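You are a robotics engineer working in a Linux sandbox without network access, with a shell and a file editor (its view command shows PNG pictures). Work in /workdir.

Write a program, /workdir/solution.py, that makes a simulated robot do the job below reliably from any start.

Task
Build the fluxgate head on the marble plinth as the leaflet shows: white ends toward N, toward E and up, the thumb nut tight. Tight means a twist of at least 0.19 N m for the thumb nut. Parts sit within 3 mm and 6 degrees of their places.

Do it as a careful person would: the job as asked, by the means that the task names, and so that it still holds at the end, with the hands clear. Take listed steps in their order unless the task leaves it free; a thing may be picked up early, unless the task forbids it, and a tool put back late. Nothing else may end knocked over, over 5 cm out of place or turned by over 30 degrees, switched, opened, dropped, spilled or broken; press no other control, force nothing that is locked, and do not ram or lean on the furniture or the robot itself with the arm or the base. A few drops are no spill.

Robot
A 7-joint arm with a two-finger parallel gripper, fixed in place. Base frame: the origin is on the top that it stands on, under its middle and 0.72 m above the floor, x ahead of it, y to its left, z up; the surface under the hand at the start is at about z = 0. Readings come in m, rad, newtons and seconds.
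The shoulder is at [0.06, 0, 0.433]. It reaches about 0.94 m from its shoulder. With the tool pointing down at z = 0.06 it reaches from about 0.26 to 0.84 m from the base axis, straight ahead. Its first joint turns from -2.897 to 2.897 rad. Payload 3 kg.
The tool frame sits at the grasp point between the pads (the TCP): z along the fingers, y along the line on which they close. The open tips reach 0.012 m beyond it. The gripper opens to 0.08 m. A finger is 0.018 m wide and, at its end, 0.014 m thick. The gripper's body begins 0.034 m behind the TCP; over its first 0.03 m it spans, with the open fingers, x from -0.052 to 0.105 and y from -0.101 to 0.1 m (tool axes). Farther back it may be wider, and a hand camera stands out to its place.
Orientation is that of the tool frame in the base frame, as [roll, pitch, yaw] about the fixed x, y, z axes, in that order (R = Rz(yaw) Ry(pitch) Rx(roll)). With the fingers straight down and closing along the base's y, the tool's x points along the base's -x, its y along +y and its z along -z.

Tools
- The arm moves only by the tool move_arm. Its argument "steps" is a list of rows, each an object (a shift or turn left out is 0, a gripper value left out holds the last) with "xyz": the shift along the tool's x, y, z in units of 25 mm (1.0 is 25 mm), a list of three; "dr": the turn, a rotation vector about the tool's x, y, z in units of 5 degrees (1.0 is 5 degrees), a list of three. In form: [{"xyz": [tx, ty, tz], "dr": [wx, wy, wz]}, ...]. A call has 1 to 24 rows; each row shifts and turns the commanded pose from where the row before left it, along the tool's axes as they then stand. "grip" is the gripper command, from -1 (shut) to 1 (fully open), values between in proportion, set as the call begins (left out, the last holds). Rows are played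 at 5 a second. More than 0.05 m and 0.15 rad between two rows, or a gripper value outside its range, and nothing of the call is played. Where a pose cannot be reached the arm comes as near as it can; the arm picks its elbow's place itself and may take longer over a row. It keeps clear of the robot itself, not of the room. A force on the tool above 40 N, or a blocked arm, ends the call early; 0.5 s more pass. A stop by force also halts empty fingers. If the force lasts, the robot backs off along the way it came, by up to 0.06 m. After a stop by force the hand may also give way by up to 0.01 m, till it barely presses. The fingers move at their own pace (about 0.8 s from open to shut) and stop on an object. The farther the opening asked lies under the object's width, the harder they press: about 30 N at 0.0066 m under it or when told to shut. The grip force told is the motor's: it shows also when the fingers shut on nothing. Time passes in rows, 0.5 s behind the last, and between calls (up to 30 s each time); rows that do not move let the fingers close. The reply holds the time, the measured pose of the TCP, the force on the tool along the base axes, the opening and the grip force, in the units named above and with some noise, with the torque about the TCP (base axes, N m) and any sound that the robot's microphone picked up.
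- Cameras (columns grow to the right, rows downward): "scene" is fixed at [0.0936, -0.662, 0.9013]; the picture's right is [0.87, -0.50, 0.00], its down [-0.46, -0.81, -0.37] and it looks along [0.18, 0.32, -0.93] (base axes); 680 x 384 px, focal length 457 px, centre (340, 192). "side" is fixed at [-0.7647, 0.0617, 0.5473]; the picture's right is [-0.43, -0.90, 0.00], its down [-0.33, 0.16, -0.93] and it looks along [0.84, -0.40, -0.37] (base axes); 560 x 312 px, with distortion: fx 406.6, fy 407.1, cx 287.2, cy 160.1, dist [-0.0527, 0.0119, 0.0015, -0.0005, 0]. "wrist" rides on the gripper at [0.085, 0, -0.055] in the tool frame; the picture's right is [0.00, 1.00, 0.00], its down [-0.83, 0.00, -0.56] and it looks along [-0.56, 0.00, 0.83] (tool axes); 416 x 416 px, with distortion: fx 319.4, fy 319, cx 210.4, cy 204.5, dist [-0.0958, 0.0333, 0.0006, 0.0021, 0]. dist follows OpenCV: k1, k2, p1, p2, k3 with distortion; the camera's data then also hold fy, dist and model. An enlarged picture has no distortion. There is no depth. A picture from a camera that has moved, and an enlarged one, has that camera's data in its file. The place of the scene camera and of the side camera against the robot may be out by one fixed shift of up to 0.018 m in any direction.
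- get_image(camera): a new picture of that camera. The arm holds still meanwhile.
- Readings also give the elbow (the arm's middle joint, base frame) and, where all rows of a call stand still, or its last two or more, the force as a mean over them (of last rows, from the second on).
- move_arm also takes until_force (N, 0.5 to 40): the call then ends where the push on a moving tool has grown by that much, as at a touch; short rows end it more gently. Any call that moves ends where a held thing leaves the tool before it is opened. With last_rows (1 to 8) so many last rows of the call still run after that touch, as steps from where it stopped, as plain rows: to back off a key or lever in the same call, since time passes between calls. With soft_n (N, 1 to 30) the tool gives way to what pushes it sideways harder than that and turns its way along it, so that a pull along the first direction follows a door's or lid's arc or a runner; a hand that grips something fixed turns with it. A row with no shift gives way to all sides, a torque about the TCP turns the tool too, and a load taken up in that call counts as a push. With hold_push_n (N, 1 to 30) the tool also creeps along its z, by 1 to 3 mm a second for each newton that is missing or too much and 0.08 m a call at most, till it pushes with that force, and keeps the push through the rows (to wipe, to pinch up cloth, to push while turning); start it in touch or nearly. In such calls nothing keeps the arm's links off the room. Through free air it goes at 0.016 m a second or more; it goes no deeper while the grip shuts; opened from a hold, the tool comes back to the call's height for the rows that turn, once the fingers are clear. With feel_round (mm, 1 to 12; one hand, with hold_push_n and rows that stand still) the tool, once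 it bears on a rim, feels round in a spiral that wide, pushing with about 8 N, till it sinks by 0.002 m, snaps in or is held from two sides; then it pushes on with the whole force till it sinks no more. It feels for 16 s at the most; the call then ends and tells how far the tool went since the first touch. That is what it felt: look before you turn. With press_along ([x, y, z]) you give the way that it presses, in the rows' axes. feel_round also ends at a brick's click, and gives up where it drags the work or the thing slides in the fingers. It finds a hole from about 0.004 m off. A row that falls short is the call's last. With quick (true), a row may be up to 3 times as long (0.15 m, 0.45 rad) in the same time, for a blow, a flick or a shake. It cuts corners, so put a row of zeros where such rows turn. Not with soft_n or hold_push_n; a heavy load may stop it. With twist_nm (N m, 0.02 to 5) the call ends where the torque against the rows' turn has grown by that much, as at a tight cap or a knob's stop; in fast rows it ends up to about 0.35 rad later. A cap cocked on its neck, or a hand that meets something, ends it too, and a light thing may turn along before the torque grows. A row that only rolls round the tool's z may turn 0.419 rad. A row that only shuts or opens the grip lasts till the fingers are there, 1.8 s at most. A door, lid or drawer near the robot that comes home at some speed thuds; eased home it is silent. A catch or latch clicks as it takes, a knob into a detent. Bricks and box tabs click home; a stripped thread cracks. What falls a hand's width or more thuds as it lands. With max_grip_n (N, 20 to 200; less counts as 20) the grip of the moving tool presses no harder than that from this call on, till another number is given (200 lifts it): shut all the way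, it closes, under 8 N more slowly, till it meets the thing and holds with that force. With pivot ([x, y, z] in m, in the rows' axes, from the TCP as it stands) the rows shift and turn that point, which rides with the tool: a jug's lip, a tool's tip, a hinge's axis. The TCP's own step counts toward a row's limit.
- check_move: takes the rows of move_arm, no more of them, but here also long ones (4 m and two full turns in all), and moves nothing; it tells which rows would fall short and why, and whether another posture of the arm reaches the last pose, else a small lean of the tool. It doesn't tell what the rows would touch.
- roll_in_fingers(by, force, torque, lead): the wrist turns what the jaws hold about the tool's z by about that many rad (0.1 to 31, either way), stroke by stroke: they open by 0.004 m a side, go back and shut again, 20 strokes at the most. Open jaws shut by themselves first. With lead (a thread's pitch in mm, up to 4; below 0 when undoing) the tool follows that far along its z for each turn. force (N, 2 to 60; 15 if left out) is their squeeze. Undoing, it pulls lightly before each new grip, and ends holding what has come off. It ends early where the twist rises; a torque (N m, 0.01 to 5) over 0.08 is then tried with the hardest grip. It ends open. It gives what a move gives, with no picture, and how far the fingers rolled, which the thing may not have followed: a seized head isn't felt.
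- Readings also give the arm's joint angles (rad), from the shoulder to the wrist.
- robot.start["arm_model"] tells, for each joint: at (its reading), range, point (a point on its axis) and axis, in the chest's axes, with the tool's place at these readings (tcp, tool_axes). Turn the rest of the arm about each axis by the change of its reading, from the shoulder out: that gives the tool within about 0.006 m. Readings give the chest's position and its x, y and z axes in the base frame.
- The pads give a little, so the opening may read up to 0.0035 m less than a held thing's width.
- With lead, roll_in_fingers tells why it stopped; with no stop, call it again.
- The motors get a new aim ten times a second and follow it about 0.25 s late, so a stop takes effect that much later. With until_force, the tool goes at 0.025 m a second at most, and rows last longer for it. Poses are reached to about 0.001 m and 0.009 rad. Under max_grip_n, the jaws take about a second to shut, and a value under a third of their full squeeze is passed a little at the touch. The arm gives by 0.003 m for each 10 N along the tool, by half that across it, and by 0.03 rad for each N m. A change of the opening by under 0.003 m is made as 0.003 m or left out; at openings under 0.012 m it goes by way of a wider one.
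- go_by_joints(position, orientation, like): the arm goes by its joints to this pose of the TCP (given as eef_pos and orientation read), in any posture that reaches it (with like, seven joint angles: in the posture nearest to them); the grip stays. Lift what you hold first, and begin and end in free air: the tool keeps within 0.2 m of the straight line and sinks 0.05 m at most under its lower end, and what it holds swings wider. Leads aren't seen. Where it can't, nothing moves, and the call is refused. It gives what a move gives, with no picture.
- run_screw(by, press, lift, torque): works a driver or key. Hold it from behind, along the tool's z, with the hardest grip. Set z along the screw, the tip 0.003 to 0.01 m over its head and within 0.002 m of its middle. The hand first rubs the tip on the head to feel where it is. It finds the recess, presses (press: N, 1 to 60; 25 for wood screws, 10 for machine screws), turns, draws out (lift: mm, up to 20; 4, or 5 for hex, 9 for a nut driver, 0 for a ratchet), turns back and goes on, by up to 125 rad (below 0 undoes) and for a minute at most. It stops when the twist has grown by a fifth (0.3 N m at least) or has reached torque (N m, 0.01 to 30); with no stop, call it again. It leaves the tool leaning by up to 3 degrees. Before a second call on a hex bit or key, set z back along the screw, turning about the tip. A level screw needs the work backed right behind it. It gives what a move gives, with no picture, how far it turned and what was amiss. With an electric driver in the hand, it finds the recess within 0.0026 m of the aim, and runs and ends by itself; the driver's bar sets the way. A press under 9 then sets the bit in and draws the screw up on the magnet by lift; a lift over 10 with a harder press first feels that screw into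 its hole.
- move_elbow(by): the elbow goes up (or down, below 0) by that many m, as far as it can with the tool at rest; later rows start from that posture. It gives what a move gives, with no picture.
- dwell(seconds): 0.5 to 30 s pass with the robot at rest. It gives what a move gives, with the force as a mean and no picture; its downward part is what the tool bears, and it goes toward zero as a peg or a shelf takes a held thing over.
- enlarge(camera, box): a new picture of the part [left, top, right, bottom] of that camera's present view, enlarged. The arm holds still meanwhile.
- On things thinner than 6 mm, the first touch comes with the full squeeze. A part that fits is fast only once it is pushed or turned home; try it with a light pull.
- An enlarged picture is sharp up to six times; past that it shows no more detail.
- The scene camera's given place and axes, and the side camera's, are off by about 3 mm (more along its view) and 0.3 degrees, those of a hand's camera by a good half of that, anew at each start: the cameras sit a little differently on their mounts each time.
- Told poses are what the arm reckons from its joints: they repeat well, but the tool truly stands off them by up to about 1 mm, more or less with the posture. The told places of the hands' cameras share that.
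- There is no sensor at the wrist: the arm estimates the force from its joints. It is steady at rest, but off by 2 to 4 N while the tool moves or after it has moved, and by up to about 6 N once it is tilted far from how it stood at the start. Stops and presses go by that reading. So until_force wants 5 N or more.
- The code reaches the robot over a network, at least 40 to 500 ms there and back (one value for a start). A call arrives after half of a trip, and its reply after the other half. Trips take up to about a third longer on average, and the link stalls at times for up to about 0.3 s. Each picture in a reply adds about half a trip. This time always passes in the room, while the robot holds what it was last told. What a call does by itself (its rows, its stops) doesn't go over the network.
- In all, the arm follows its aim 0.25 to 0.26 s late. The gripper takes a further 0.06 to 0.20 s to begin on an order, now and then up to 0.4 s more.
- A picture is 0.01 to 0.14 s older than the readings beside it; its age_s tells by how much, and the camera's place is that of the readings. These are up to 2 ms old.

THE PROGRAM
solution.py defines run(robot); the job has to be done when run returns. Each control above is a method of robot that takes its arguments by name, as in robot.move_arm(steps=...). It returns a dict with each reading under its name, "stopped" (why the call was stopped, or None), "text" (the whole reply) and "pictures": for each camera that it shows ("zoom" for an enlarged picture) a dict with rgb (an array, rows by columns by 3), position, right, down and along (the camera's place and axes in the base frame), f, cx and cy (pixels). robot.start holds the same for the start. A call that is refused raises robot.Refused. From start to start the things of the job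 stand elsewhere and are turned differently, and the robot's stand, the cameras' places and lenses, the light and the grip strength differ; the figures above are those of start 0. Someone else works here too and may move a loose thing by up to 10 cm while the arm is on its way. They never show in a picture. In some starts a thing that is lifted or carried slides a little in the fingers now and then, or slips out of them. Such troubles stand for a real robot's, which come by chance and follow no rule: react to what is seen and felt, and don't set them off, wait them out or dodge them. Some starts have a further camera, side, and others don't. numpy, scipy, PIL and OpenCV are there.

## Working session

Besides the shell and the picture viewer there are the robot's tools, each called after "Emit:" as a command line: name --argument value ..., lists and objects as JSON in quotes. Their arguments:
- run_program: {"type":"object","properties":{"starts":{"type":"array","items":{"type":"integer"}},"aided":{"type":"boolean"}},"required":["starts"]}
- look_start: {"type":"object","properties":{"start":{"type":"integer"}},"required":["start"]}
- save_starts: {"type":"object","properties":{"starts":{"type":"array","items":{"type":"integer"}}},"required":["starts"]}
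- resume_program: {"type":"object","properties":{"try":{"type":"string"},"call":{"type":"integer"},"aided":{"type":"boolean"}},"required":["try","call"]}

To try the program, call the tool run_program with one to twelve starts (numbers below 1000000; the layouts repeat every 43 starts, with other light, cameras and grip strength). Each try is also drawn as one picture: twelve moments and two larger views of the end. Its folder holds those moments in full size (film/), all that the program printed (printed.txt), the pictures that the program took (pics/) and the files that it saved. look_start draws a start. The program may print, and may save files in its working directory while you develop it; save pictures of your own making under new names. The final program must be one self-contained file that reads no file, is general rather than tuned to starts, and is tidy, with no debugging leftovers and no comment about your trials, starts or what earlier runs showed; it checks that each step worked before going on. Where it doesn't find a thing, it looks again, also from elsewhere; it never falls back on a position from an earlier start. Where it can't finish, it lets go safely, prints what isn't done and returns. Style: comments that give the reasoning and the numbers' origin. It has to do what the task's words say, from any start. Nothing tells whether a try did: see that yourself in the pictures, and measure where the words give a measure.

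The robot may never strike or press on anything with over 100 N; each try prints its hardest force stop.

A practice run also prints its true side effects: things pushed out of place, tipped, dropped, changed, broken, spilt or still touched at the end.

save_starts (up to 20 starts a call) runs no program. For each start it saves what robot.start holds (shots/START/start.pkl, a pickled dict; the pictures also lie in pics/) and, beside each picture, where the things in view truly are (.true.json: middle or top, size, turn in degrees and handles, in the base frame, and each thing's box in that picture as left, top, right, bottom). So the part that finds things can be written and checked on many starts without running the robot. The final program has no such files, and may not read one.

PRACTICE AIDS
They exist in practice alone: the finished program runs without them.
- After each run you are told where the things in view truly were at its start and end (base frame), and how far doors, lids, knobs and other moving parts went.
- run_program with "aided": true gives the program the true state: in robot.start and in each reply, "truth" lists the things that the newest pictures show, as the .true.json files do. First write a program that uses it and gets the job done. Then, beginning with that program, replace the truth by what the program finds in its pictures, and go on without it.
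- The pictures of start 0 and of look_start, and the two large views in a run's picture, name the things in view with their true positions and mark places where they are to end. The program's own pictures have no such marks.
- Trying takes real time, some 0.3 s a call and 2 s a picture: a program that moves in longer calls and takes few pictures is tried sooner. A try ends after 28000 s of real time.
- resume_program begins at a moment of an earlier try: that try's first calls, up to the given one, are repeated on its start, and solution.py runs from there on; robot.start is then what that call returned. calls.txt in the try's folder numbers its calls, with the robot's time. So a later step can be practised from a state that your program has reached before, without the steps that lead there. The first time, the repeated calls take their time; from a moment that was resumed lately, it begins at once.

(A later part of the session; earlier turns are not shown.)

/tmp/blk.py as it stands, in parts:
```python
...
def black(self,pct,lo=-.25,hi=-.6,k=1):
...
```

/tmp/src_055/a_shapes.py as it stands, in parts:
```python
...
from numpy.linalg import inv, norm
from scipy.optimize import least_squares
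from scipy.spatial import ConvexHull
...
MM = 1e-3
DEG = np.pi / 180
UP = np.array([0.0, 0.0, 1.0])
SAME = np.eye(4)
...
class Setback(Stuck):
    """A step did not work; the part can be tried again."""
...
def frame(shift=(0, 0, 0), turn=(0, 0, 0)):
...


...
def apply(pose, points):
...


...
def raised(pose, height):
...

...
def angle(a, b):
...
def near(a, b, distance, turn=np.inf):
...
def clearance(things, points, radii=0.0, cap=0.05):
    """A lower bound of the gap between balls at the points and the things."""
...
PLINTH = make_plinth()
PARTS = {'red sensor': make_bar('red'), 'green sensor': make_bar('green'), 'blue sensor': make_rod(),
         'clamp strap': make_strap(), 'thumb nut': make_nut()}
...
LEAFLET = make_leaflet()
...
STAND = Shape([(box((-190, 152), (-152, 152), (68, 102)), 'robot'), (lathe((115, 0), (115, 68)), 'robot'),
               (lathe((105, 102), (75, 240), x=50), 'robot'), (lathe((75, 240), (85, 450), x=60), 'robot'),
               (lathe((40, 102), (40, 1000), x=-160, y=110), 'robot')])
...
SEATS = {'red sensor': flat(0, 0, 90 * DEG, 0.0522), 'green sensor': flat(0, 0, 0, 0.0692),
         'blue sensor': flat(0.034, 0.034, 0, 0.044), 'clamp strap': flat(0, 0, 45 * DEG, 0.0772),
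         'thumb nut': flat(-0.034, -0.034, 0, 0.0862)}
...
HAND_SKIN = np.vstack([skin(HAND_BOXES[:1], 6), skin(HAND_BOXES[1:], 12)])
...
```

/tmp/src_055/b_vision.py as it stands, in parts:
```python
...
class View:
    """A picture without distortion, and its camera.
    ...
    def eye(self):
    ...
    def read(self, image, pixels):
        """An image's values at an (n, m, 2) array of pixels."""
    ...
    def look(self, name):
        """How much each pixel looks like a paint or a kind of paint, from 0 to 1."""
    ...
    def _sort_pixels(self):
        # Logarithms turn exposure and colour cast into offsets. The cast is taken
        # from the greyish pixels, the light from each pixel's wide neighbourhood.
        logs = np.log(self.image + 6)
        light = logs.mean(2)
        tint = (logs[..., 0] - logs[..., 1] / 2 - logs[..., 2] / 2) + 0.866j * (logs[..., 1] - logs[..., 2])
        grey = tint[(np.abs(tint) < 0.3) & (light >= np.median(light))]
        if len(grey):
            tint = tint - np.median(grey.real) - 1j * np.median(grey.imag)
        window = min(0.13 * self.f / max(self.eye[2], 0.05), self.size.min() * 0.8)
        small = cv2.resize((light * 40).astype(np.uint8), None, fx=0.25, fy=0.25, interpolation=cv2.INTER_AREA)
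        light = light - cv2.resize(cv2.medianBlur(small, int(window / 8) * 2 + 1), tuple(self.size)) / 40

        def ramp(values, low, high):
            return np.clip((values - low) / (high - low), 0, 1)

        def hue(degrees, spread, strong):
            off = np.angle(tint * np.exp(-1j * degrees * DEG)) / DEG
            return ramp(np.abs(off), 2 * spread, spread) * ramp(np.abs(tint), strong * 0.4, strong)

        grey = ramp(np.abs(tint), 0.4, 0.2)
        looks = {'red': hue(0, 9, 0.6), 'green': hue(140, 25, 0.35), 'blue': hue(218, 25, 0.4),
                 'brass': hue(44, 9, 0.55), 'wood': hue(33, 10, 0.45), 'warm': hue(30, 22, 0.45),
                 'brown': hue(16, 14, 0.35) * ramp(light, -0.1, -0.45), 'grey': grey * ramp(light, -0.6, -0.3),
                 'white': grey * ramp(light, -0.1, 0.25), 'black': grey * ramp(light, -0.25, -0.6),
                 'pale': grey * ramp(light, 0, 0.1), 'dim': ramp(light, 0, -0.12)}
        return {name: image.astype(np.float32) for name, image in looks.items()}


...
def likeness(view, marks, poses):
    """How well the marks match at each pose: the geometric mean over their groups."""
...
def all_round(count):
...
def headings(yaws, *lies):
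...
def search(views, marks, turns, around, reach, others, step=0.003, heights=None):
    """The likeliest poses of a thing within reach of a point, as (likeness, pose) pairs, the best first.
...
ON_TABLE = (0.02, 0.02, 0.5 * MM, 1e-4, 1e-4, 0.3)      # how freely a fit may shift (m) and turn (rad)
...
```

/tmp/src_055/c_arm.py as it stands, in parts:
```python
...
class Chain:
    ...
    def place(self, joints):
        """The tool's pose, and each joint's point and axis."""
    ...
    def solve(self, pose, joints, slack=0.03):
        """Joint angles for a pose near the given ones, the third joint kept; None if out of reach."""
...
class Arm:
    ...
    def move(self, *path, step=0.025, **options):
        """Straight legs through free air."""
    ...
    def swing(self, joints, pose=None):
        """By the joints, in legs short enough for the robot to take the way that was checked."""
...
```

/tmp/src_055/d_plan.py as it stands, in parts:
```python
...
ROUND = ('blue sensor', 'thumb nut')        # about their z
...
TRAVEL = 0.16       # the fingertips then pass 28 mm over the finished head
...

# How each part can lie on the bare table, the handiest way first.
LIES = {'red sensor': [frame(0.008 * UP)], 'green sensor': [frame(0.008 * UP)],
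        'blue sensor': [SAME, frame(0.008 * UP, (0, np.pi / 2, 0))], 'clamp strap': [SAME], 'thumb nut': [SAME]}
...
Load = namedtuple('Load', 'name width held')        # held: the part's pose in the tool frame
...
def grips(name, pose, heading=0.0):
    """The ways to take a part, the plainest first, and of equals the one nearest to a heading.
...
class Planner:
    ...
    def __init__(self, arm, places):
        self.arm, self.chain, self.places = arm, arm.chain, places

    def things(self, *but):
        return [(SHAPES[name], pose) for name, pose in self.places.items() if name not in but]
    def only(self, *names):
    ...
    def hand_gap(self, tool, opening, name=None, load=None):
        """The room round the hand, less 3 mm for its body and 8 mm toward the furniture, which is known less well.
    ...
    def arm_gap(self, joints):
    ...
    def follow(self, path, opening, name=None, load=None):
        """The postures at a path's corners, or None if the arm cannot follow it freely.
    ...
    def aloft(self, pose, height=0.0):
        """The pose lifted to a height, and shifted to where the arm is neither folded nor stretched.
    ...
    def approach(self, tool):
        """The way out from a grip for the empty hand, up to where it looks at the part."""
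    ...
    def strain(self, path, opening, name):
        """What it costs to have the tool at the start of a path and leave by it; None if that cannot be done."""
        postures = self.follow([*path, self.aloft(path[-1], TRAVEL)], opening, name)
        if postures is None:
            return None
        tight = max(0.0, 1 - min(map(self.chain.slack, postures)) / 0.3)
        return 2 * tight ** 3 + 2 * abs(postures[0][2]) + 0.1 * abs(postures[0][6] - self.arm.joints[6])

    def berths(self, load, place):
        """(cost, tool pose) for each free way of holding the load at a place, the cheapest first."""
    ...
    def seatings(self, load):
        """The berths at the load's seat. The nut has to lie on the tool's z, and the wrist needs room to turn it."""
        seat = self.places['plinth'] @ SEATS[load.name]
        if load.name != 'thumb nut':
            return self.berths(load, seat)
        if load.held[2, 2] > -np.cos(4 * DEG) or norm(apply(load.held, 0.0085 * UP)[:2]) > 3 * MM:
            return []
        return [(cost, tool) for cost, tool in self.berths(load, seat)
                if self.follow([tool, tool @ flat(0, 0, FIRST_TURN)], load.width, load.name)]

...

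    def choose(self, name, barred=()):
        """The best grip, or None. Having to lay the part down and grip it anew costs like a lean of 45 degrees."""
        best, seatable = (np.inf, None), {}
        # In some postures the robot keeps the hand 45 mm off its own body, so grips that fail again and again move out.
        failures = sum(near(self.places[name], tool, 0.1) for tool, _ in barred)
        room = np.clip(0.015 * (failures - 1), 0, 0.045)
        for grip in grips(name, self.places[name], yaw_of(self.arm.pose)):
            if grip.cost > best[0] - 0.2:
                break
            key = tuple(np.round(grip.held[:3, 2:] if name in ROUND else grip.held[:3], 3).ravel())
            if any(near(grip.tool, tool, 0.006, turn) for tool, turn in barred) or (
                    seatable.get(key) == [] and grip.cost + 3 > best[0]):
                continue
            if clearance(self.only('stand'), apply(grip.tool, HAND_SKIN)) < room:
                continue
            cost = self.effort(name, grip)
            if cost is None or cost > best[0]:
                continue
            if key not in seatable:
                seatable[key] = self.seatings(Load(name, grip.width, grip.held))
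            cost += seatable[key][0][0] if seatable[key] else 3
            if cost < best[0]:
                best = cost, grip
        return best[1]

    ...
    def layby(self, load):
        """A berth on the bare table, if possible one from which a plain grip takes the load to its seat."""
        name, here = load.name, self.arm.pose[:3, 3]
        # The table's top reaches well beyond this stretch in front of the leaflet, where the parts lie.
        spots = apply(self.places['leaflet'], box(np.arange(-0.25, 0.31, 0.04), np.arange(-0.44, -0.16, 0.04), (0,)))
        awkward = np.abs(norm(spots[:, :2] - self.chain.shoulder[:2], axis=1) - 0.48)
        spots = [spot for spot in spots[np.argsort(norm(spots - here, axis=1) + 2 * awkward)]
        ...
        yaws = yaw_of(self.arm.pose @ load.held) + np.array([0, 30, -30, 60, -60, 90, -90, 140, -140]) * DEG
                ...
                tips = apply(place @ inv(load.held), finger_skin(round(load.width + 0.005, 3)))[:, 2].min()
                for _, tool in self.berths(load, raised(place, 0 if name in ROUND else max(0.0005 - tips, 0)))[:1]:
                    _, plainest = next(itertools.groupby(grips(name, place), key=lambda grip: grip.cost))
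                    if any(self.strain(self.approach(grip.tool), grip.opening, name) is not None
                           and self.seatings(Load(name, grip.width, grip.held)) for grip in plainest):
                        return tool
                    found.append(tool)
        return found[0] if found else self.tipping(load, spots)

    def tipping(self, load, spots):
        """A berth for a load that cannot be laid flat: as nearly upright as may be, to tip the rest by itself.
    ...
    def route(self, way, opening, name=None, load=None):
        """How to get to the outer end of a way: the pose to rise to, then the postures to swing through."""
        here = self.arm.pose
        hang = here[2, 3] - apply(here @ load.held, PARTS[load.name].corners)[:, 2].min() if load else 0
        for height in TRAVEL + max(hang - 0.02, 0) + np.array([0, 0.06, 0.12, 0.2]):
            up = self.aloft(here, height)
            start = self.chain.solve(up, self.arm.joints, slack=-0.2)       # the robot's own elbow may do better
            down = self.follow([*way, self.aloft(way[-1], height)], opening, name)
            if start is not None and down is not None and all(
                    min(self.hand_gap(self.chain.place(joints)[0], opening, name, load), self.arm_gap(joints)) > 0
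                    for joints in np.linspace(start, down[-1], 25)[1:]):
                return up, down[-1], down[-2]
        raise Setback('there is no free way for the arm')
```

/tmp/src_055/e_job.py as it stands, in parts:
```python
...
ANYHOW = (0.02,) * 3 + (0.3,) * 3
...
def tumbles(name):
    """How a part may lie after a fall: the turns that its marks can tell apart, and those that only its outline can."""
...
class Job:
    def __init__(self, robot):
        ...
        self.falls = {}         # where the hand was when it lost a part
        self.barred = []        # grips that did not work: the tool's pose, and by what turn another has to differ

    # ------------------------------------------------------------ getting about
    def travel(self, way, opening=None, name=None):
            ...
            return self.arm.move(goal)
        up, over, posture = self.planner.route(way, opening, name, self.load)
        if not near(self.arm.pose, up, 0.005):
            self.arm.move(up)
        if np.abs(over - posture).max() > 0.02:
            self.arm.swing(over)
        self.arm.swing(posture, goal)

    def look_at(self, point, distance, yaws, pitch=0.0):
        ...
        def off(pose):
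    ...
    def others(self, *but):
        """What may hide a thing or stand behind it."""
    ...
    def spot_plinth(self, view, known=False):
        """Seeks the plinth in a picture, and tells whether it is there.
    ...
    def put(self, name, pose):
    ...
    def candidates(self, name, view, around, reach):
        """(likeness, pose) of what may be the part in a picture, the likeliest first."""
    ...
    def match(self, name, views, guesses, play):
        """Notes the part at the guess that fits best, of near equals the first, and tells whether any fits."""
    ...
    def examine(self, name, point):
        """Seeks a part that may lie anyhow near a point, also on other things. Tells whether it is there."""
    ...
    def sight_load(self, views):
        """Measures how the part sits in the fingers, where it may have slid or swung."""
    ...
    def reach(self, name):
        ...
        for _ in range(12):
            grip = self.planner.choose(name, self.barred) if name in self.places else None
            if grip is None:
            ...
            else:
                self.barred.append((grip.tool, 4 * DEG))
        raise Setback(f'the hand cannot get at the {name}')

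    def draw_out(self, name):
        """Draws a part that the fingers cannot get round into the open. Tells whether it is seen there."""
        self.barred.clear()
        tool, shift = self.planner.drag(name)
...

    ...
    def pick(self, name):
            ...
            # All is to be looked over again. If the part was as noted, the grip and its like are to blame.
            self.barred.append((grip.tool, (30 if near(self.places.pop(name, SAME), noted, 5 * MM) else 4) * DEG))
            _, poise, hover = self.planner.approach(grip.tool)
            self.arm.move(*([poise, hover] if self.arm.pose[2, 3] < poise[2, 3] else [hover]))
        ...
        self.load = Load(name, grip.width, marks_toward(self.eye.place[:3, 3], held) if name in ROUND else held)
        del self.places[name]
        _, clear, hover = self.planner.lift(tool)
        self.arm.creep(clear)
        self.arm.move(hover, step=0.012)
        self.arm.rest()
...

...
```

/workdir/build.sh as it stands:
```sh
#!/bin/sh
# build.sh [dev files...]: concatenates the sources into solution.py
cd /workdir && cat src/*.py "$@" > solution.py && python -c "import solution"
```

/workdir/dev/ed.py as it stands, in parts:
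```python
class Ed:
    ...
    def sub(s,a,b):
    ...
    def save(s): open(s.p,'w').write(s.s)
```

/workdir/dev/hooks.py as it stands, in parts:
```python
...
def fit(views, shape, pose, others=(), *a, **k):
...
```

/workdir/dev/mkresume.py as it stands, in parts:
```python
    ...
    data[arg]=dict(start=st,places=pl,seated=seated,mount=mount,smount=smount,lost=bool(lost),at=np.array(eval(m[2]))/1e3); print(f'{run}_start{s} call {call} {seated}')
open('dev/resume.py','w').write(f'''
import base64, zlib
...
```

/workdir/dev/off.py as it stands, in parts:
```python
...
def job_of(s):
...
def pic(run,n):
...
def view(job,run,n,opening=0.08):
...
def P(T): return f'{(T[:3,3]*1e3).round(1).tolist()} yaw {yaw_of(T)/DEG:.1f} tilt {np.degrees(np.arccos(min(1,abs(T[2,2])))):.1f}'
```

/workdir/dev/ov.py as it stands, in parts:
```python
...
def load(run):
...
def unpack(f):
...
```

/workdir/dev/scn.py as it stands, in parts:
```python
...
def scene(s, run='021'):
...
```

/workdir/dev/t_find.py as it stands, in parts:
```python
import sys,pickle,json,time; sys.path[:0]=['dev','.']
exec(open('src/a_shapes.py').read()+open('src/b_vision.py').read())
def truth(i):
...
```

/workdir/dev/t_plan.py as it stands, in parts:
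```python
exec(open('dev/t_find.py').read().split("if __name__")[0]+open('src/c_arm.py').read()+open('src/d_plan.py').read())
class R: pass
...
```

```bash
cd /workdir && cat dev/t_spot.py; cat > /tmp/t287c.py <<'E'
exec(open('/tmp/blk.py').read().split("if __name__=='__main__':\n  for kind")[0])
run='055_start287'; job=job_of(287); pl,job.eye.mount=pickle.load(open('/tmp/s287.pkl','rb')); job.places.update(pl); job.seated[:]=list(PARTS)[:3]
name='clamp strap'; others=job.others(name)
for ns in ((264,267,271),(276,279,282)):
  views=[view(job,run,n) for n in ns]
  pose,share,_=fit(views,S,raised(pl['plinth']@SEATS[name],.01),others,ANYHOW); print(P(pose),share)
  for a in ((70,),(80,-.35,-.7),(90,-.35,-.7)):
    for v in views: v.look('red'); v.looks['black']=black(v,*a)
    print(a,[round(float(likeness(v,S.marks,pose[None])[0]),2) for v in views])
    turns,variants=tumbles(name)
    found=search(views,S.marks,turns,apply(pl['plinth'],.04*UP),.12,others,.004,np.arange(.008,.12,.004)); print([(round(float(s),2),P(p)) for s,p in found])
    print('  ',job.match(name,views,[p@v for _,p in found for v in variants],ANYHOW) and P(job.places.pop(name)))
E
python /tmp/t287c.py
```

```text
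import sys,pickle,json,time; sys.path[:0]=['dev','.']
import glob
exec(''.join(open(f).read() for f in sorted(glob.glob('src/*.py'))))
exec('def truth'+open('dev/t_find.py').read().split('def truth')[1].split('if __name__')[0])
class R: pass
for i in range(20):
    r=R(); r.start=pickle.load(open(f'shots/{i}/start.pkl','rb')); j=Job(r); T=truth(i); t0=time.time()
    ok=j.spot_plinth(View(r.start['pictures']['scene']))
    print(i,ok,ok and (((j.places['plinth']-T['marble plinth'])[:2,3]*1e3).round().tolist(),round((yaw_of(j.places['plinth'])-yaw_of(T['marble plinth']))/DEG)),f'{time.time()-t0:.0f}s',end=' | ')
[277.8, -479.4, 88.2] yaw -149.7 tilt 11.5 0.6870748299319728
(70,) [0.51, 0.39, 0.75]
[(0.79, '[296.4, -481.2, 38.0] yaw -12.0 tilt 12.0'), (0.79, '[303.6, -468.8, 90.3] yaw 63.6 tilt 35.0'), (0.78, '[276.9, -475.9, 70.9] yaw 27.6 tilt 23.3')]
   False
(80, -0.35, -0.7) [0.69, 0.37, 0.77]
[(0.81, '[288.4, -471.0, 83.7] yaw 30.0 tilt 25.0'), (0.79, '[297.2, -474.5, 35.5] yaw 180.0 tilt 50.0'), (0.78, '[292.1, -510.6, 60.6] yaw 67.5 tilt 40.0')]
   False
(90, -0.35, -0.7) [0.62, 0.39, 0.78]
[(0.8, '[290.8, -471.8, 89.1] yaw 30.0 tilt 10.0'), (0.79, '[301.0, -478.6, 35.1] yaw 172.5 tilt 10.0'), (0.77, '[291.3, -511.7, 61.6] yaw 71.2 tilt 40.0')]
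   False
[277.0, -479.4, 87.4] yaw -149.5 tilt 4.3 0.3948220064724919
(70,) [0.81, 0.52, 0.61]
[(0.9, '[276.8, -477.8, 89.1] yaw -150.0 tilt 10.0'), (0.81, '[292.3, -463.9, 62.6] yaw -172.5 tilt 40.0'), (0.78, '[328.7, -460.4, 99.5] yaw -157.5 tilt 50.0')]
   [277.6, -479.4, 88.7] yaw -149.8 tilt 11.2
(80, -0.35, -0.7) [0.8, 0.66, 0.61]
[(0.87, '[277.5, -478.8, 86.6] yaw -150.0 tilt 16.7'), (0.8, '[291.2, -461.8, 60.2] yaw -172.5 tilt 43.3'), (0.78, '[328.7, -460.4, 99.5] yaw -157.5 tilt 50.0')]
   [277.6, -479.3, 88.8] yaw -149.8 tilt 11.1
(90, -0.35, -0.7) [0.6, 0.72, 0.61]
[(0.87, '[277.5, -478.8, 85.3] yaw -150.0 tilt 16.7'), (0.8, '[302.7, -467.1, 87.1] yaw 30.0 tilt 10.0'), (0.79, '[306.0, -471.4, 47.4] yaw 157.5 tilt 20.0')]
   [277.6, -479.4, 88.7] yaw -149.8 tilt 11.2
```

```bash
cd /workdir && python - <<'E'
import sys; sys.path.insert(0,'dev')
from ed import Ed
Ed('src/b_vision.py').sub('''        window = min(0.13 * self.f / max(self.eye[2], 0.05), self.size.min() * 0.8)
        small = cv2.resize((light * 40).astype(np.uint8), None, fx=0.25, fy=0.25, interpolation=cv2.INTER_AREA)
        light = light - cv2.resize(cv2.medianBlur(small, int(window / 8) * 2 + 1), tuple(self.size)) / 40
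''','''        shrink = 15 / min(0.13 * self.f / max(self.eye[2], 0.05), self.size.min() * 0.8)
        small = cv2.resize(light, None, fx=shrink, fy=shrink, interpolation=cv2.INTER_AREA)
        # Black goes by the brightest fifth of the neighbourhood, for on the head most of that is dark too.
        light, shade = (light - cv2.resize(percentile_filter(small, rank, 15), tuple(self.size)) for rank in (50, 80))
''').sub("'black': grey * ramp(light, -0.25, -0.6)","'black': grey * ramp(shade, -0.35, -0.7)").save()
Ed('src/a_shapes.py').sub('from scipy.optimize','from scipy.ndimage import percentile_filter\nfrom scipy.optimize').save()
E
ls /tmp/src_055; cat > dev/t_reg.py <<'E'
"""scene-level regression: python dev/t_reg.py SRCDIR OUT"""
import sys; SRC,OUT=sys.argv[1:3]
exec(open('dev/off.py').read())
exec(''.join(open(f).read() for f in sorted(glob.glob(SRC+'/*.py'))))
res={}
for d in sorted(glob.glob('runs/05[0135]_*')+glob.glob('runs/047_*')):
    run=d[5:]; job=job_of(0); job.outlooks=lambda p: []
    sc=View(pic(run,int(sorted(glob.glob(f'{d}/pics/*scene.png'))[1][-13:-10]))); r={}
    s=search([sc],PLINTH.marks,headings(all_round(72)),job.arm.chain.shoulder,.8,job.others('plinth')); r['pscore']=[x[0] for x in s]
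    if job.spot_plinth(sc):
        pl=job.places['plinth'][:3,3]
        r['leaf']=[(a,b) for a,b in search([sc],LEAFLET.marks,headings(all_round(120)),pl,.55,[(STAND,SAME)],.008) if apply(inv(b),pl)[1]<-.15]
        if r['leaf'] and r['leaf'][0][0]>.7: job.places.update(leaflet=r['leaf'][0][1],wall=r['leaf'][0][1])
        for n in PARTS:
            r[n]=job.candidates(n,sc,pl,.5)[:3]
            if r[n] and r[n][0][0]>.85: job.put(n,r[n][0][1])
    r['places']=job.places; res[run]=r; pickle.dump(res,open(OUT,'wb'))
E
export OMP_NUM_THREADS=1 OPENBLAS_NUM_THREADS=1; (python dev/t_reg.py /tmp/src_055 /tmp/reg_old.pkl & python dev/t_reg.py src /tmp/reg_new.pkl; wait)
```

```text
a_shapes.py
b_vision.py
c_arm.py
d_plan.py
e_job.py
```

```bash
cd /workdir && cat > /tmp/cmp.py <<'E'
exec(open('dev/off.py').read())
A,B=(pickle.load(open(f'/tmp/reg_{k}.pkl','rb')) for k in ('old','new'))
print(len(A),len(B))
for k in ['plinth','leaflet',*PARTS]:
    print(k,[sum(k in r['places'] for r in X.values()) for X in (A,B)],[(r,k in A[r]['places']) for r in A if (k in A[r]['places'])!=(k in B[r]['places'])],
      'differ',[(r,round(norm((A[r]['places'][k]-B[r]['places'][k])[:3,3])*1e3)) for r in A if k in A[r]['places'] and k in B[r]['places'] and not near(A[r]['places'][k],B[r]['places'][k],.009,9 if k in ROUND else .2)])
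for k in ['pscore','leaf',*PARTS]:
    for X in (A,B):
        g=lambda r,i:(r[k][i] if k=='pscore' else r[k][i][0]) if len(r.get(k,[]))>i else 0
        print(k,np.percentile([g(r,0) for r in X.values()],[0,5,20,50]).round(2),np.percentile([g(r,2 if k in PARTS else 1) for r in X.values()],[50,90,100]).round(2),end=' | ')
    print()
E
python /tmp/cmp.py
```

```text
56 56
plinth [56, 56] [] differ []
leaflet [54, 54] [] differ []
red sensor [55, 55] [] differ []
green sensor [53, 53] [] differ []
blue sensor [45, 45] [] differ []
clamp strap [56, 56] [] differ [('047_start239', 7), ('053_start304', 9)]
thumb nut [56, 56] [] differ []
pscore [0.65 0.71 0.75 0.81] [0.   0.   0.49] | pscore [0.65 0.71 0.75 0.81] [0.   0.   0.49] | 
leaf [0.67 0.77 0.85 0.87] [0.7  0.75 0.78] | leaf [0.67 0.78 0.84 0.87] [0.71 0.75 0.78] | 
red sensor [0.85 0.97 1.   1.  ] [0. 0. 0.] | red sensor [0.85 0.97 1.   1.  ] [0. 0. 0.] | 
green sensor [0.   0.71 0.98 0.99] [0. 0. 0.] | green sensor [0.   0.71 0.98 0.99] [0. 0. 0.] | 
blue sensor [0.56 0.6  0.86 0.95] [0.43 0.47 0.48] | blue sensor [0.56 0.6  0.86 0.95] [0.42 0.47 0.48] | 
clamp strap [0.87 0.88 0.92 0.97] [0.8  0.85 0.88] | clamp strap [0.88 0.9  0.92 0.97] [0.82 0.85 0.87] | 
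thumb nut [0.98 0.99 1.   1.  ] [0.73 0.84 0.97] | thumb nut [0.98 0.99 1.   1.  ] [0.73 0.84 0.97] | 
```

```bash
cd /workdir && cat dev/t_load.py; cat > /tmp/t_blk2.py <<'E'
import sys; SRC=sys.argv[1]
exec(open('dev/off.py').read())
exec(''.join(open(f).read() for f in sorted(glob.glob(SRC+'/*.py'))))
out=pickle.load(open('/tmp/straps.pkl','rb')); name='clamp strap'; S=PARTS[name]; job=job_of(0); rng=np.random.default_rng(0)
def setup(f):
    job.places.clear(); job.places.update(table=SAME,**dict(f['others'])); return unpack(f)[0],f['result'][0]
same=lambda a,b,d=.002: norm(apply(a,S.middle)-apply(b,S.middle))<d and angle(a[:3,0],b[:3,0])<.06
ok=[]
for f in out['table']:
    views,T=setup(f); c=job.candidates(name,views[0],apply(T,S.middle),.06)
    ok.append(job.match(name,views,[p for s,p in c[:3] if s>.7],ON_TABLE) and same(job.places[name],T))
print(SRC,'table',sum(ok),len(ok)); ok=[]
for f in out['multi']:
    views,T=setup(f); job.circle=lambda p: views; job.arm.open_to=lambda o:0
    ok.append(job.examine(name,apply(T,S.middle)) and same(job.places[name],T))
print(SRC,'multi',sum(ok),len(ok)); ok=[]
for f in out['hand']:
    views,T=setup(f); job.arm.pose=tool=f['a'][1]
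    job.load=Load(name,.026,frame((rng.uniform(-.018,.018),0,-rng.uniform(0,.006)),(0,rng.uniform(-.4,.4),0))@inv(tool)@T)
    try: job.sight_load(views); ok.append(1 if same(tool@job.load.held,T) else -1)
    except Misgrip: ok.append(0)
print(SRC,'hand',[ok.count(k) for k in (1,0,-1)])
E
export OMP_NUM_THREADS=1 OPENBLAS_NUM_THREADS=1; (python /tmp/t_blk2.py /tmp/src_055 & python /tmp/t_blk2.py src; wait)
```

```text
import sys; runs=sys.argv[1:]; sys.argv=['x']
exec(open('/workdir/dev/ov.py').read().split("if __name")[0])
from multiprocessing import Pool
def one(d):
    F=load(d[5:]); out=[]; cnt=0
    for n,f in F.items():
        inh=lambda f: len(f['a'])>0 and f['a'][0]==IN_HAND
        if not inh(f) or (n-1 in F and inh(F[n-1]) and np.allclose(F[n-1]['a'][1],f['a'][1])): continue
        if f['result'][1]>=SURE: continue
        old,sh=f['result'][:2]; m=n+1
        while m in F and inh(F[m]) and np.allclose(F[m]['a'][1],f['a'][1]):
            if F[m]['result'][1]>sh+.08: old,sh=F[m]['result'][:2]
            m+=1
        views,shape,others=unpack(f); tool=f['a'][1]; J=Job.__new__(Job); cnt+=1
        J.arm=type('A',(),dict(pose=tool)); J.load=Load(f['name'],.016,inv(tool)@f['pose']); J.others=lambda *a: others
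        try: J.sight_load(views)
        except Misgrip: out.append(f'{d} #{n} {f["name"]} misgrip old {sh:.2f}'); continue
        new=tool@J.load.held; e=norm(apply(new,shape.middle)-apply(old,shape.middle))*1e3
        if e>.7: out.append(f'{d} #{n} {f["name"]} old {sh:.2f} new {fit(views,shape,new,others,IN_HAND,tool)[1]:.2f} moved {e:.1f} turn {norm(turn_of(inv(new)@old))/DEG:.1f}')
    return cnt,out
with Pool(4) as p:
    R=p.map(one,sorted(d for r in runs for d in glob.glob(f'runs/{r}_*')))
print(sum(r[0] for r in R)); [print(l) for r in R for l in r[1]]
/tmp/src_055 table 41 43
/tmp/src_055 multi 6 6
/tmp/src_055 hand [40, 1, 2]
src table 42 43
src multi 6 6
src hand [41, 1, 1]
```

```bash
cd /workdir && cat runs/0[345]*/printed.txt | grep -E '^(Once|Stopped)' | sed 's/[0-9.]\+ N//; s/;.*//' | cut -c1-110 | sort | uniq -c | sort -rn | head -40; python - <<'E'
import sys; sys.path.insert(0,'dev')
from ed import Ed
Ed('src/d_plan.py').sub('''        """The berths at the load's seat. The nut has to lie on the tool's z, and the wrist needs room to turn it."""
        seat = self.places['plinth'] @ SEATS[load.name]
        if load.name != 'thumb nut':
''','''        """The berths at the load's seat. The nut has to lie on the tool's z, and the wrist needs room to turn it."""
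        seat = self.places['plinth'] @ SEATS[load.name]
        if load.name == 'clamp strap' and abs(inv(load.held)[0, 3]) > 0.025:
            return []       # the far hole would be out of sight, and give way unfelt if it missed
        if load.name != 'thumb nut':
''').sub('''        """How to get to the outer end of a way: the pose to rise to, then the postures to swing through."""
        here = self.arm.pose
        hang = here[2, 3] - apply(here @ load.held, PARTS[load.name].corners)[:, 2].min() if load else 0
        for height in TRAVEL + max(hang - 0.02, 0) + np.array([0, 0.06, 0.12, 0.2]):
            up = self.aloft(here, height)
            start = self.chain.solve(up, self.arm.joints, slack=-0.2)       # the robot's own elbow may do better
            down = self.follow([*way, self.aloft(way[-1], height)], opening, name)
            if start is not None and down is not None and all(
                    min(self.hand_gap(self.chain.place(joints)[0], opening, name, load), self.arm_gap(joints)) > 0
                    for joints in np.linspace(start, down[-1], 25)[1:]):
                return up, down[-1], down[-2]
        raise Setback('there is no free way for the arm')
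''','''        """How to get to the outer end of a way: the pose to rise to, then the postures to swing through; or None.

        If rising does not get the hand past the furniture, the arm swings to the right and turns it in the open.
        """
        def free(start, end):
            return all(min(self.hand_gap(self.chain.place(joints)[0], opening, name, load), self.arm_gap(joints)) > 0
                       for joints in np.linspace(start, end, 25)[1:])

        here = self.arm.pose
        hang = here[2, 3] - apply(here @ load.held, PARTS[load.name].corners)[:, 2].min() if load else 0
        for aside, extra in itertools.product((0, 0.3, 0.6), (0, 0.06, 0.12, 0.2)):
            height = TRAVEL + max(hang - 0.02, 0) + extra
            up = self.aloft(here, height)
            start = self.chain.solve(up, self.arm.joints, slack=-0.2)       # the robot's own elbow may do better
            down = self.follow([*way, self.aloft(way[-1], height)], opening, name)
            if start is not None and down is not None:
                detour = [joints - aside * np.eye(7)[0] for joints in (start, down[-1]) if aside]
                if all(map(free, [start, *detour], [*detour, down[-1]])):
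                    return up, *detour, down[-1], down[-2]
        return None
''').save()
Ed('src/e_job.py').sub('''        up, over, posture = self.planner.route(way, opening, name, self.load)
        if not near(self.arm.pose, up, 0.005):
            self.arm.move(up)
        if np.abs(over - posture).max() > 0.02:
            self.arm.swing(over)
        self.arm.swing(posture, goal)
''','''        route = self.planner.route(way, opening, name, self.load)
        if not route:
            raise Setback('there is no free way for the arm')
        up, *postures, last = route
        if not near(self.arm.pose, up, 0.005):
            self.arm.move(up)
        for posture in postures:
            if np.abs(posture - last).max() > 0.02:
                self.arm.swing(posture)
        self.arm.swing(last, goal)
''').save()
E
```

```text
     32 Once more: there is no free way for the arm.
     16 Once more: the hand cannot get at the clamp strap.
     15 Once more: the clamp strap is nowhere to be seen.
     14 Once more: the hand did not get through: stopped in row 1: the held thing left the tool
     13 Once more: the hand did not get through: stopped in row 5: the held thing left the tool
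     13 Once more: the fingers met something on the way to the clamp strap.
     11 Once more: the hand did not get through: stopped in row 3: the held thing left the tool
      8 Once more: the red sensor has moved.
      5 Once more: the hand did not get through: stopped in row 4: the held thing left the tool
      5 Once more: the hand cannot get at the red sensor.
      4 Once more: the thumb nut has moved.
      4 Once more: the hand did not get through: stopped in row 2: the held thing left the tool
      3 Stopped: the clamp strap could not be put in.
      3 Once more: the green sensor did not go in.
      3 Once more: the arm did not get there: the held thing left the tool
      3 Once None [0.218, -0.2735, 0.1705]
      2 Stopped: the thumb nut could not be put in.
      2 Once more: the clamp strap has moved.
      1 Stopped: the thumb nut did not come tight.
      1 Stopped: the red sensor is nowhere to be seen.
      1 Stopped: the plinth and the leaflet were not both found.
      1 Stopped: the clamp strap is nowhere to be seen.
      1 Stopped: the blue sensor is nowhere to be seen.
      1 Once t=833.2 q=[0.82, 0.67, -1.55, 2.86, 1.25, 0.71, 1.32] ez 0.680 wall 0.006
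      1 Once t=830.0 q=[-0.3, 0.04, -0.69, 2.97, 0.19, 0.14, 2.02] ez 0.746 wall 0.188
      1 Once t=828.7 q=[-0.3, 0.04, -0.69, 2.97, 0.19, 0.14, 2.02] ez 0.746 wall 0.188
      1 Once t=827.7 q=[-0.3, 0.04, -0.69, 2.97, 0.19, 0.14, 2.02] ez 0.746 wall 0.188
      1 Once t=826.6 q=[-0.3, 0.04, -0.69, 2.97, 0.19, 0.14, 2.02] ez 0.746 wall 0.188
      1 Once t=825.6 q=[-0.3, 0.04, -0.69, 2.97, 0.18, 0.14, 2.03] ez 0.746 wall 0.188
      1 Once t=823.3 q=[-1.24, 0.39, 0.42, 2.88, 1.02, -0.18, 1.33] ez 0.696 wall 0.140
      1 Once t=821.6 q=[-1.24, 0.39, 0.42, 2.88, 1.02, -0.18, 1.32] ez 0.696 wall 0.139
      1 Once t=818.5 q=[-1.25, 0.39, 0.42, 2.88, 0.99, -0.18, 1.29] ez 0.696 wall 0.140
      1 Once t=816.4 q=[-1.25, 0.39, 0.42, 2.88, 0.99, -0.18, 1.29] ez 0.696 wall 0.140
      1 Once t=813.5 q=[-1.23, 0.39, 0.4, 2.88, 0.98, -0.18, 1.27] ez 0.696 wall 0.140
      1 Once t=811.8 q=[-1.23, 0.39, 0.4, 2.88, 0.97, -0.17, 1.26] ez 0.697 wall 0.141
      1 Once t=808.7 q=[-1.21, 0.38, 0.38, 2.89, 0.95, -0.17, 1.24] ez 0.698 wall 0.142
      1 Once t=807.0 q=[-1.22, 0.38, 0.39, 2.89, 0.95, -0.17, 1.24] ez 0.697 wall 0.142
      1 Once t=804.1 q=[-1.22, 0.38, 0.38, 2.9, 0.92, -0.17, 1.21] ez 0.698 wall 0.142
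      1 Once t=801.6 q=[-1.22, 0.38, 0.38, 2.9, 0.92, -0.17, 1.21] ez 0.698 wall 0.143
      1 Once t=798.5 q=[-1.21, 0.38, 0.37, 2.9, 0.9, -0.17, 1.18] ez 0.698 wall 0.143
```

```bash
cd /workdir && python - <<'E'
import sys; sys.path.insert(0,'dev')
from ed import Ed
Ed('src/d_plan.py').sub('''        self.arm, self.chain, self.places = arm, arm.chain, places
''','''        self.arm, self.chain, self.places = arm, arm.chain, places
        self.barred = []    # grips and berths that did not work: the tool's pose, and by what turn another has to differ
''').sub('''        postures = self.follow([*path, self.aloft(path[-1], TRAVEL)], opening, name)
        if postures is None:
''','''        if any(near(path[0], tool, 0.006, turn) for tool, turn in self.barred):
            return None
        postures = self.follow([*path, self.aloft(path[-1], TRAVEL)], opening, name)
        if postures is None:
''').sub('def choose(self, name, barred=()):','def choose(self, name):').sub('for tool, _ in barred)','for tool, _ in self.barred)').sub('''            if any(near(grip.tool, tool, 0.006, turn) for tool, turn in barred) or (
                    seatable.get(key) == [] and grip.cost + 3 > best[0]):
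                continue
            if clearance(self.only('stand'), apply(grip.tool, HAND_SKIN)) < room:
                continue
''','''            if (seatable.get(key) == [] and grip.cost + 3 > best[0]
                    or clearance(self.only('stand'), apply(grip.tool, HAND_SKIN)) < room):
                continue
''').sub('''then the postures to swing through; or None.
''','''then the postures to swing through.
''').sub('''                    return up, *detour, down[-1], down[-2]
        return None
''','''                    return up, [*detour, down[-1]], down[-2]
        self.barred.append((way[0], 30 * DEG))
        raise Setback('there is no free way for the arm')
''').save()
Ed('src/e_job.py').sub('''        route = self.planner.route(way, opening, name, self.load)
        if not route:
            raise Setback('there is no free way for the arm')
        up, *postures, last = route
''','''        up, postures, last = self.planner.route(way, opening, name, self.load)
''').sub('''        self.barred = []        # grips that did not work: the tool's pose, and by what turn another has to differ
''','').sub('self.planner.choose(name, self.barred)','self.planner.choose(name)').sub('self.barred.append((grip.tool, 4 * DEG))','self.planner.barred.append((grip.tool, 4 * DEG))').sub('self.barred.clear()','self.planner.barred.clear()').sub('''            self.barred.append((grip.tool, (30 if near(self.places.pop(name, SAME), noted, 5 * MM) else 4) * DEG))
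''','''            as_noted = near(self.places.pop(name, SAME), noted, 5 * MM)
            self.planner.barred.append((grip.tool, (30 if as_noted else 4) * DEG))
''').sub('''        del self.places[name]
        _, clear, hover''','''        del self.places[name]
        self.falls.pop(name, None)
        self.planner.barred.clear()
        _, clear, hover''').save()
E
grep -n barred src/*.py; cat >> /tmp/t255c.py <<'E'
t=time.time(); r=Pn.route(way,opening,name,load); print(P(r[0]),np.round(r[1],2),time.time()-t)
E
python /tmp/t255c.py | tail -4
```

```text
src/d_plan.py:109:        self.barred = []    # grips and berths that did not work: the tool's pose, and by what turn another has to differ
src/d_plan.py:185:        if any(near(path[0], tool, 0.006, turn) for tool, turn in self.barred):
src/d_plan.py:235:        failures = sum(near(self.places[name], tool, 0.1) for tool, _ in self.barred)
src/d_plan.py:339:        self.barred.append((way[0], 30 * DEG))
src/e_job.py:433:                self.planner.barred.append((grip.tool, 4 * DEG))
src/e_job.py:438:        self.planner.barred.clear()
src/e_job.py:476:            self.planner.barred.append((grip.tool, (30 if as_noted else 4) * DEG))
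src/e_job.py:485:        self.planner.barred.clear()
0.36 [589.5, -291.5, 360.0] yaw -59.7 tilt 24.0 True False
[589.5, -291.5, 160.0] yaw -59.7 tilt 24.0 [[-1.19  0.75  0.04  1.65  0.19  1.12 -2.77]
 [-0.61  0.47 -0.4   2.59  0.9  -0.21  0.05]
 [-0.01  0.47 -0.4   2.59  0.9  -0.21  0.05]] 0.98895263671875
```

```bash
cd /workdir && python - <<'E'
import sys; sys.path.insert(0,'dev')
from ed import Ed
Ed('src/d_plan.py').sub('''                for _, tool in self.berths(load, raised(place, 0 if name in ROUND else max(0.0005 - tips, 0)))[:1]:
                    _, plainest = next(itertools.groupby(grips(name, place), key=lambda grip: grip.cost))
                    if any(self.strain(self.approach(grip.tool), grip.opening, name) is not None
                           and self.seatings(Load(name, grip.width, grip.held)) for grip in plainest):
                        return tool
                    found.append(tool)
        return found[0] if found else self.tipping(load, spots)
''','''                for cost, tool in self.berths(load, raised(place, 0 if name in ROUND else max(0.0005 - tips, 0)))[:1]:
                    _, plainest = next(itertools.groupby(grips(name, place), key=lambda grip: grip.cost))
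                    if not any(self.strain(self.approach(grip.tool), grip.opening, name) is not None
                               and self.seatings(Load(name, grip.width, grip.held)) for grip in plainest):
                        cost += REGRIP
                    if cost < 0.8:      # the elbow need not swing aside for it
                        return tool
                    found.append((cost, tool))
        return min(found, key=lambda berth: berth[0])[1] if found else self.tipping(load, spots)
''').sub('''        """The best grip, or None. Having to lay the part down and grip it anew costs like a lean of 45 degrees."""
''','''        """The best grip, or None."""
''').sub('grip.cost + 3 > best[0]','grip.cost + REGRIP > best[0]').sub('if seatable[key] else 3','if seatable[key] else REGRIP').sub('''
# How each part can lie''','''REGRIP = 3          # having to lay a part down and grip it anew costs like a lean of 45 degrees

# How each part can lie''').save()
E
sed -n 8,22p src/d_plan.py
cat > /tmp/mk287.py <<'E'
exec(open('dev/off.py').read())
import base64,zlib
pl,mount=pickle.load(open('/tmp/s287.pkl','rb')); st=pickle.load(open('shots/287/start.pkl','rb'))
sc=View(st['pictures']['scene']); smount=inv(sc.told)@frame((.0053,.010,0))@sc.told
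for p in st['pictures'].values(): p['rgb']=np.zeros_like(p['rgb'])
data={'a':dict(start=st,places=pl,seated=list(PARTS)[:3],mount=mount,smount=smount,lost=False,at=np.zeros(3))}
src=open('dev/mkresume.py').read(); exec(src[src.index("open('dev/resume.py','w')"):])
E
python /tmp/mk287.py && ./build.sh dev/hooks.py dev/resume.py
```

```text
ROUND = ('blue sensor', 'thumb nut')        # about their z

HOVER = 0.075       # the camera has a part in the middle of its picture from this far back
POISE = 0.026       # from this far back the fingertips are just clear of any part
TRAVEL = 0.16       # the fingertips then pass 28 mm over the finished head
# How far over its seat each part is still 4 mm clear of what takes it.
ENTRY = {'red sensor': 0.013, 'green sensor': 0.013, 'blue sensor': 0.036, 'clamp strap': 0.047, 'thumb nut': 0.017}
FIRST_TURN = 1.5    # rad: the nut is turned so far onto its thread before the fingers first open
REGRIP = 3          # having to lay a part down and grip it anew costs like a lean of 45 degrees

# How each part can lie on the bare table, the handiest way first.
LIES = {'red sensor': [frame(0.008 * UP)], 'green sensor': [frame(0.008 * UP)],
        'blue sensor': [SAME, frame(0.008 * UP, (0, np.pi / 2, 0))], 'clamp strap': [SAME], 'thumb nut': [SAME]}

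Grip = namedtuple('Grip', 'cost tool opening width held')
```

Emit:
resume_program --try "055_start287" --call 209

```text
start 287: the program ran to its end; ended at 691 s after 107 calls; force stops 0; side effects: none; picture: runs/058_start287/film.png
truly, at the start (base frame, m): marble plinth middle [0.311, -0.426, 0.05], turned 162.0 degrees; fluxgate sensor middle [0.231, -0.261, 0.008], turned 120.0 degrees; fluxgate sensor middle [0.528, -0.327, 0.008], turned 154.0 degrees; fluxgate sensor middle [0.517, -0.395, 0.043], turned -25.0 degrees; clamp strap middle [0.518, -0.557, 0.019], turned 67.0 degrees; thumb nut middle [0.48, -0.462, 0.007], turned -96.0 degrees
truly, at the end (base frame, m): marble plinth middle [0.28, -0.477, 0.05], turned 166.0 degrees; fluxgate sensor middle [0.281, -0.477, 0.052], turned -104.0 degrees; fluxgate sensor middle [0.281, -0.477, 0.069], turned 166.0 degrees; fluxgate sensor middle [0.239, -0.501, 0.082], turned -55.0 degrees; clamp strap middle [0.279, -0.478, 0.082], turned -149.0 degrees; thumb nut middle [0.322, -0.452, 0.093], turned -124.0 degrees; sensor block middle [0.517, -0.395, 0.01], turned -25.0 degrees; strap rest middle [0.518, -0.56, 0.007], turned 68.0 degrees; leaflet middle [0.579, -0.152, 0.133], turned -32.0 degrees
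examine === clamp strap True real 409s
The head is built and the thumb nut is tight.
real 866s
elbow gap 0.151 at (342.5, [-2.47, -0.25, -0.07, 2.61, -0.02, 0.78, 0.02])
```

```bash
cd /workdir && grep -v '^      q' runs/058_start287/trace.txt | sed -n '/examine ===/,/install === clamp/p' | cut -c1-170
```

```text
examine === clamp strap True real 409s
find === clamp strap True real 409s
choose clamp strap cost 0.0 [276.8, -479.8, 101.4] yaw -149.8 tilt 0.0 x -2 o 0.04
swing dq 0.01 q [-1.1, 0.4, -0.0, 2.3, 0.0, 0.5, -1.7] t=399.0 [276.8, -480.3, 177.2] yaw -149.9 tilt 0.1 F=[-0.2, -0.2, -1.4] w=0.0799 
can_follow True
open_to 0.040 f=0.0 t=401.0 [277.0, -480.3, 177.0] yaw -149.8 tilt 0.1 F=[-0.3, -0.1, -1.5] w=0.0401 
play err [0.2, -0.1, -0.2] t=403.7 [277.0, -479.9, 127.2] yaw -149.8 tilt 0.1 F=[-0.6, -0.1, -0.4] w=0.0401 
candidates clamp strap 
   fit#34 clamp strap share 0.72 [277.6, -479.3, 88.5] yaw -149.9 tilt 11.1 d [0.1, 0.0, -0.2]
match clamp strap [277.6, -479.3, 88.5] yaw -149.9 tilt 11.1
play err [-0.1, -0.1, 0.2] t=406.0 [276.8, -479.9, 123.6] yaw -149.8 tilt 0.4 F=[-0.1, -0.5, -0.6] w=0.0401 
play err [0.4, 0.2, -0.2] t=408.4 [277.3, -479.6, 101.2] yaw -149.8 tilt 0.5 F=[0.1, -1.1, -0.9] w=0.0401 
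open_to 0.000 f=31.8 t=410.1 [277.3, -479.4, 101.1] yaw -149.8 tilt 0.5 F=[0.0, -1.1, -0.8] w=0.0258 
play err [-0.5, -0.3, -0.1] t=412.8 [276.4, -480.1, 151.3] yaw -149.8 tilt 0.1 F=[0.3, -1.8, -2.2] w=0.0258 
play err [-0.4, -0.0, 0.2] t=414.1 [276.5, -479.8, 176.6] yaw -149.8 tilt 0.1 F=[-0.4, -1.6, -1.6] w=0.0258 
   fit#35 clamp strap share 0.88 [277.2, -479.6, 164.0] yaw -149.7 tilt 12.0 d [0.4, 0.1, -0.1]
sight_load held [-0.75, -0.06, 12.55] x [0.979, -0.002, 0.206] z [0.206, -0.003, -0.979]
pick === clamp strap  real 456s
swing dq 0.03 q [-1.1, 0.4, -0.0, 2.3, -0.4, 0.5, -1.3] t=417.0 [281.7, -477.9, 186.9] yaw -150.0 tilt 11.6 F=[-0.3, -1.7, -1.1] w=0.0258 
   fit#36 clamp strap share 0.89 [280.0, -478.4, 173.7] yaw -149.9 tilt 0.3 d [-0.2, 0.1, -0.2]
sight_load held [-0.66, 0.17, 12.78] x [0.979, -0.002, 0.204] z [0.204, -0.002, -0.979]
   fit#37 plinth share 0.90 [280.1, -478.0, -0.1] yaw 165.3 tilt 0.0 d [0.3, 0.4, -0.1]
play err [0.0, -0.3, 0.4] t=421.3 [281.9, -477.5, 141.2] yaw -149.6 tilt 12.2 F=[0.6, 0.5, -1.2] w=0.0258 
   fit#38 clamp strap share 0.86 [279.8, -478.7, 128.9] yaw -149.4 tilt 0.9 d [-0.0, -0.3, 0.3]
sight_load held [-0.4, -0.1, 12.54] x [0.978, -0.002, 0.206] z [0.206, 0.008, -0.978]
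   fit#39 plinth share 0.90 [279.8, -478.2, -0.2] yaw 165.3 tilt 0.0 d [-0.3, -0.2, -0.2]
play err [-0.5, 0.1, -0.4] t=424.0 [281.2, -477.0, 136.0] yaw -150.0 tilt 11.6 F=[0.4, -0.2, -1.3] w=0.0258 
play err [0.6, -0.1, 4.0] t=432.6 [282.3, -477.2, 89.4] yaw -149.5 tilt 12.1 F=[-0.3, 0.5, 0.1] w=0.0258 stopped in row 12: the force on the tool changed by as much as wa
lower === True h 0.0
seat ===   real 484s
open_to 0.031 f=0.0 t=434.3 [282.3, -477.3, 89.3] yaw -149.5 tilt 12.1 F=[-0.4, 0.4, -0.1] w=0.0309 
play err [-0.1, 0.0, -0.0] t=436.7 [282.2, -477.3, 186.3] yaw -149.5 tilt 12.1 F=[-0.1, -1.2, -2.0] w=0.0309 
   fit#40 plinth share 0.88 [280.0, -478.1, -0.1] yaw 165.3 tilt 0.0 d [0.2, 0.1, -0.1]
   fit#41 clamp strap share 0.84 [281.1, -478.2, 76.8] yaw -149.4 tilt 0.2 d [1.1, -0.1, -0.3]
seems_home === clamp strap True real 490s
install === clamp strap  real 490s
```

```bash
cd /workdir && awk 'length>120' src/*.py; ./build.sh dev/hooks.py
```

```text
        self.barred = []    # grips and berths that did not work: the tool's pose, and by what turn another has to differ
```

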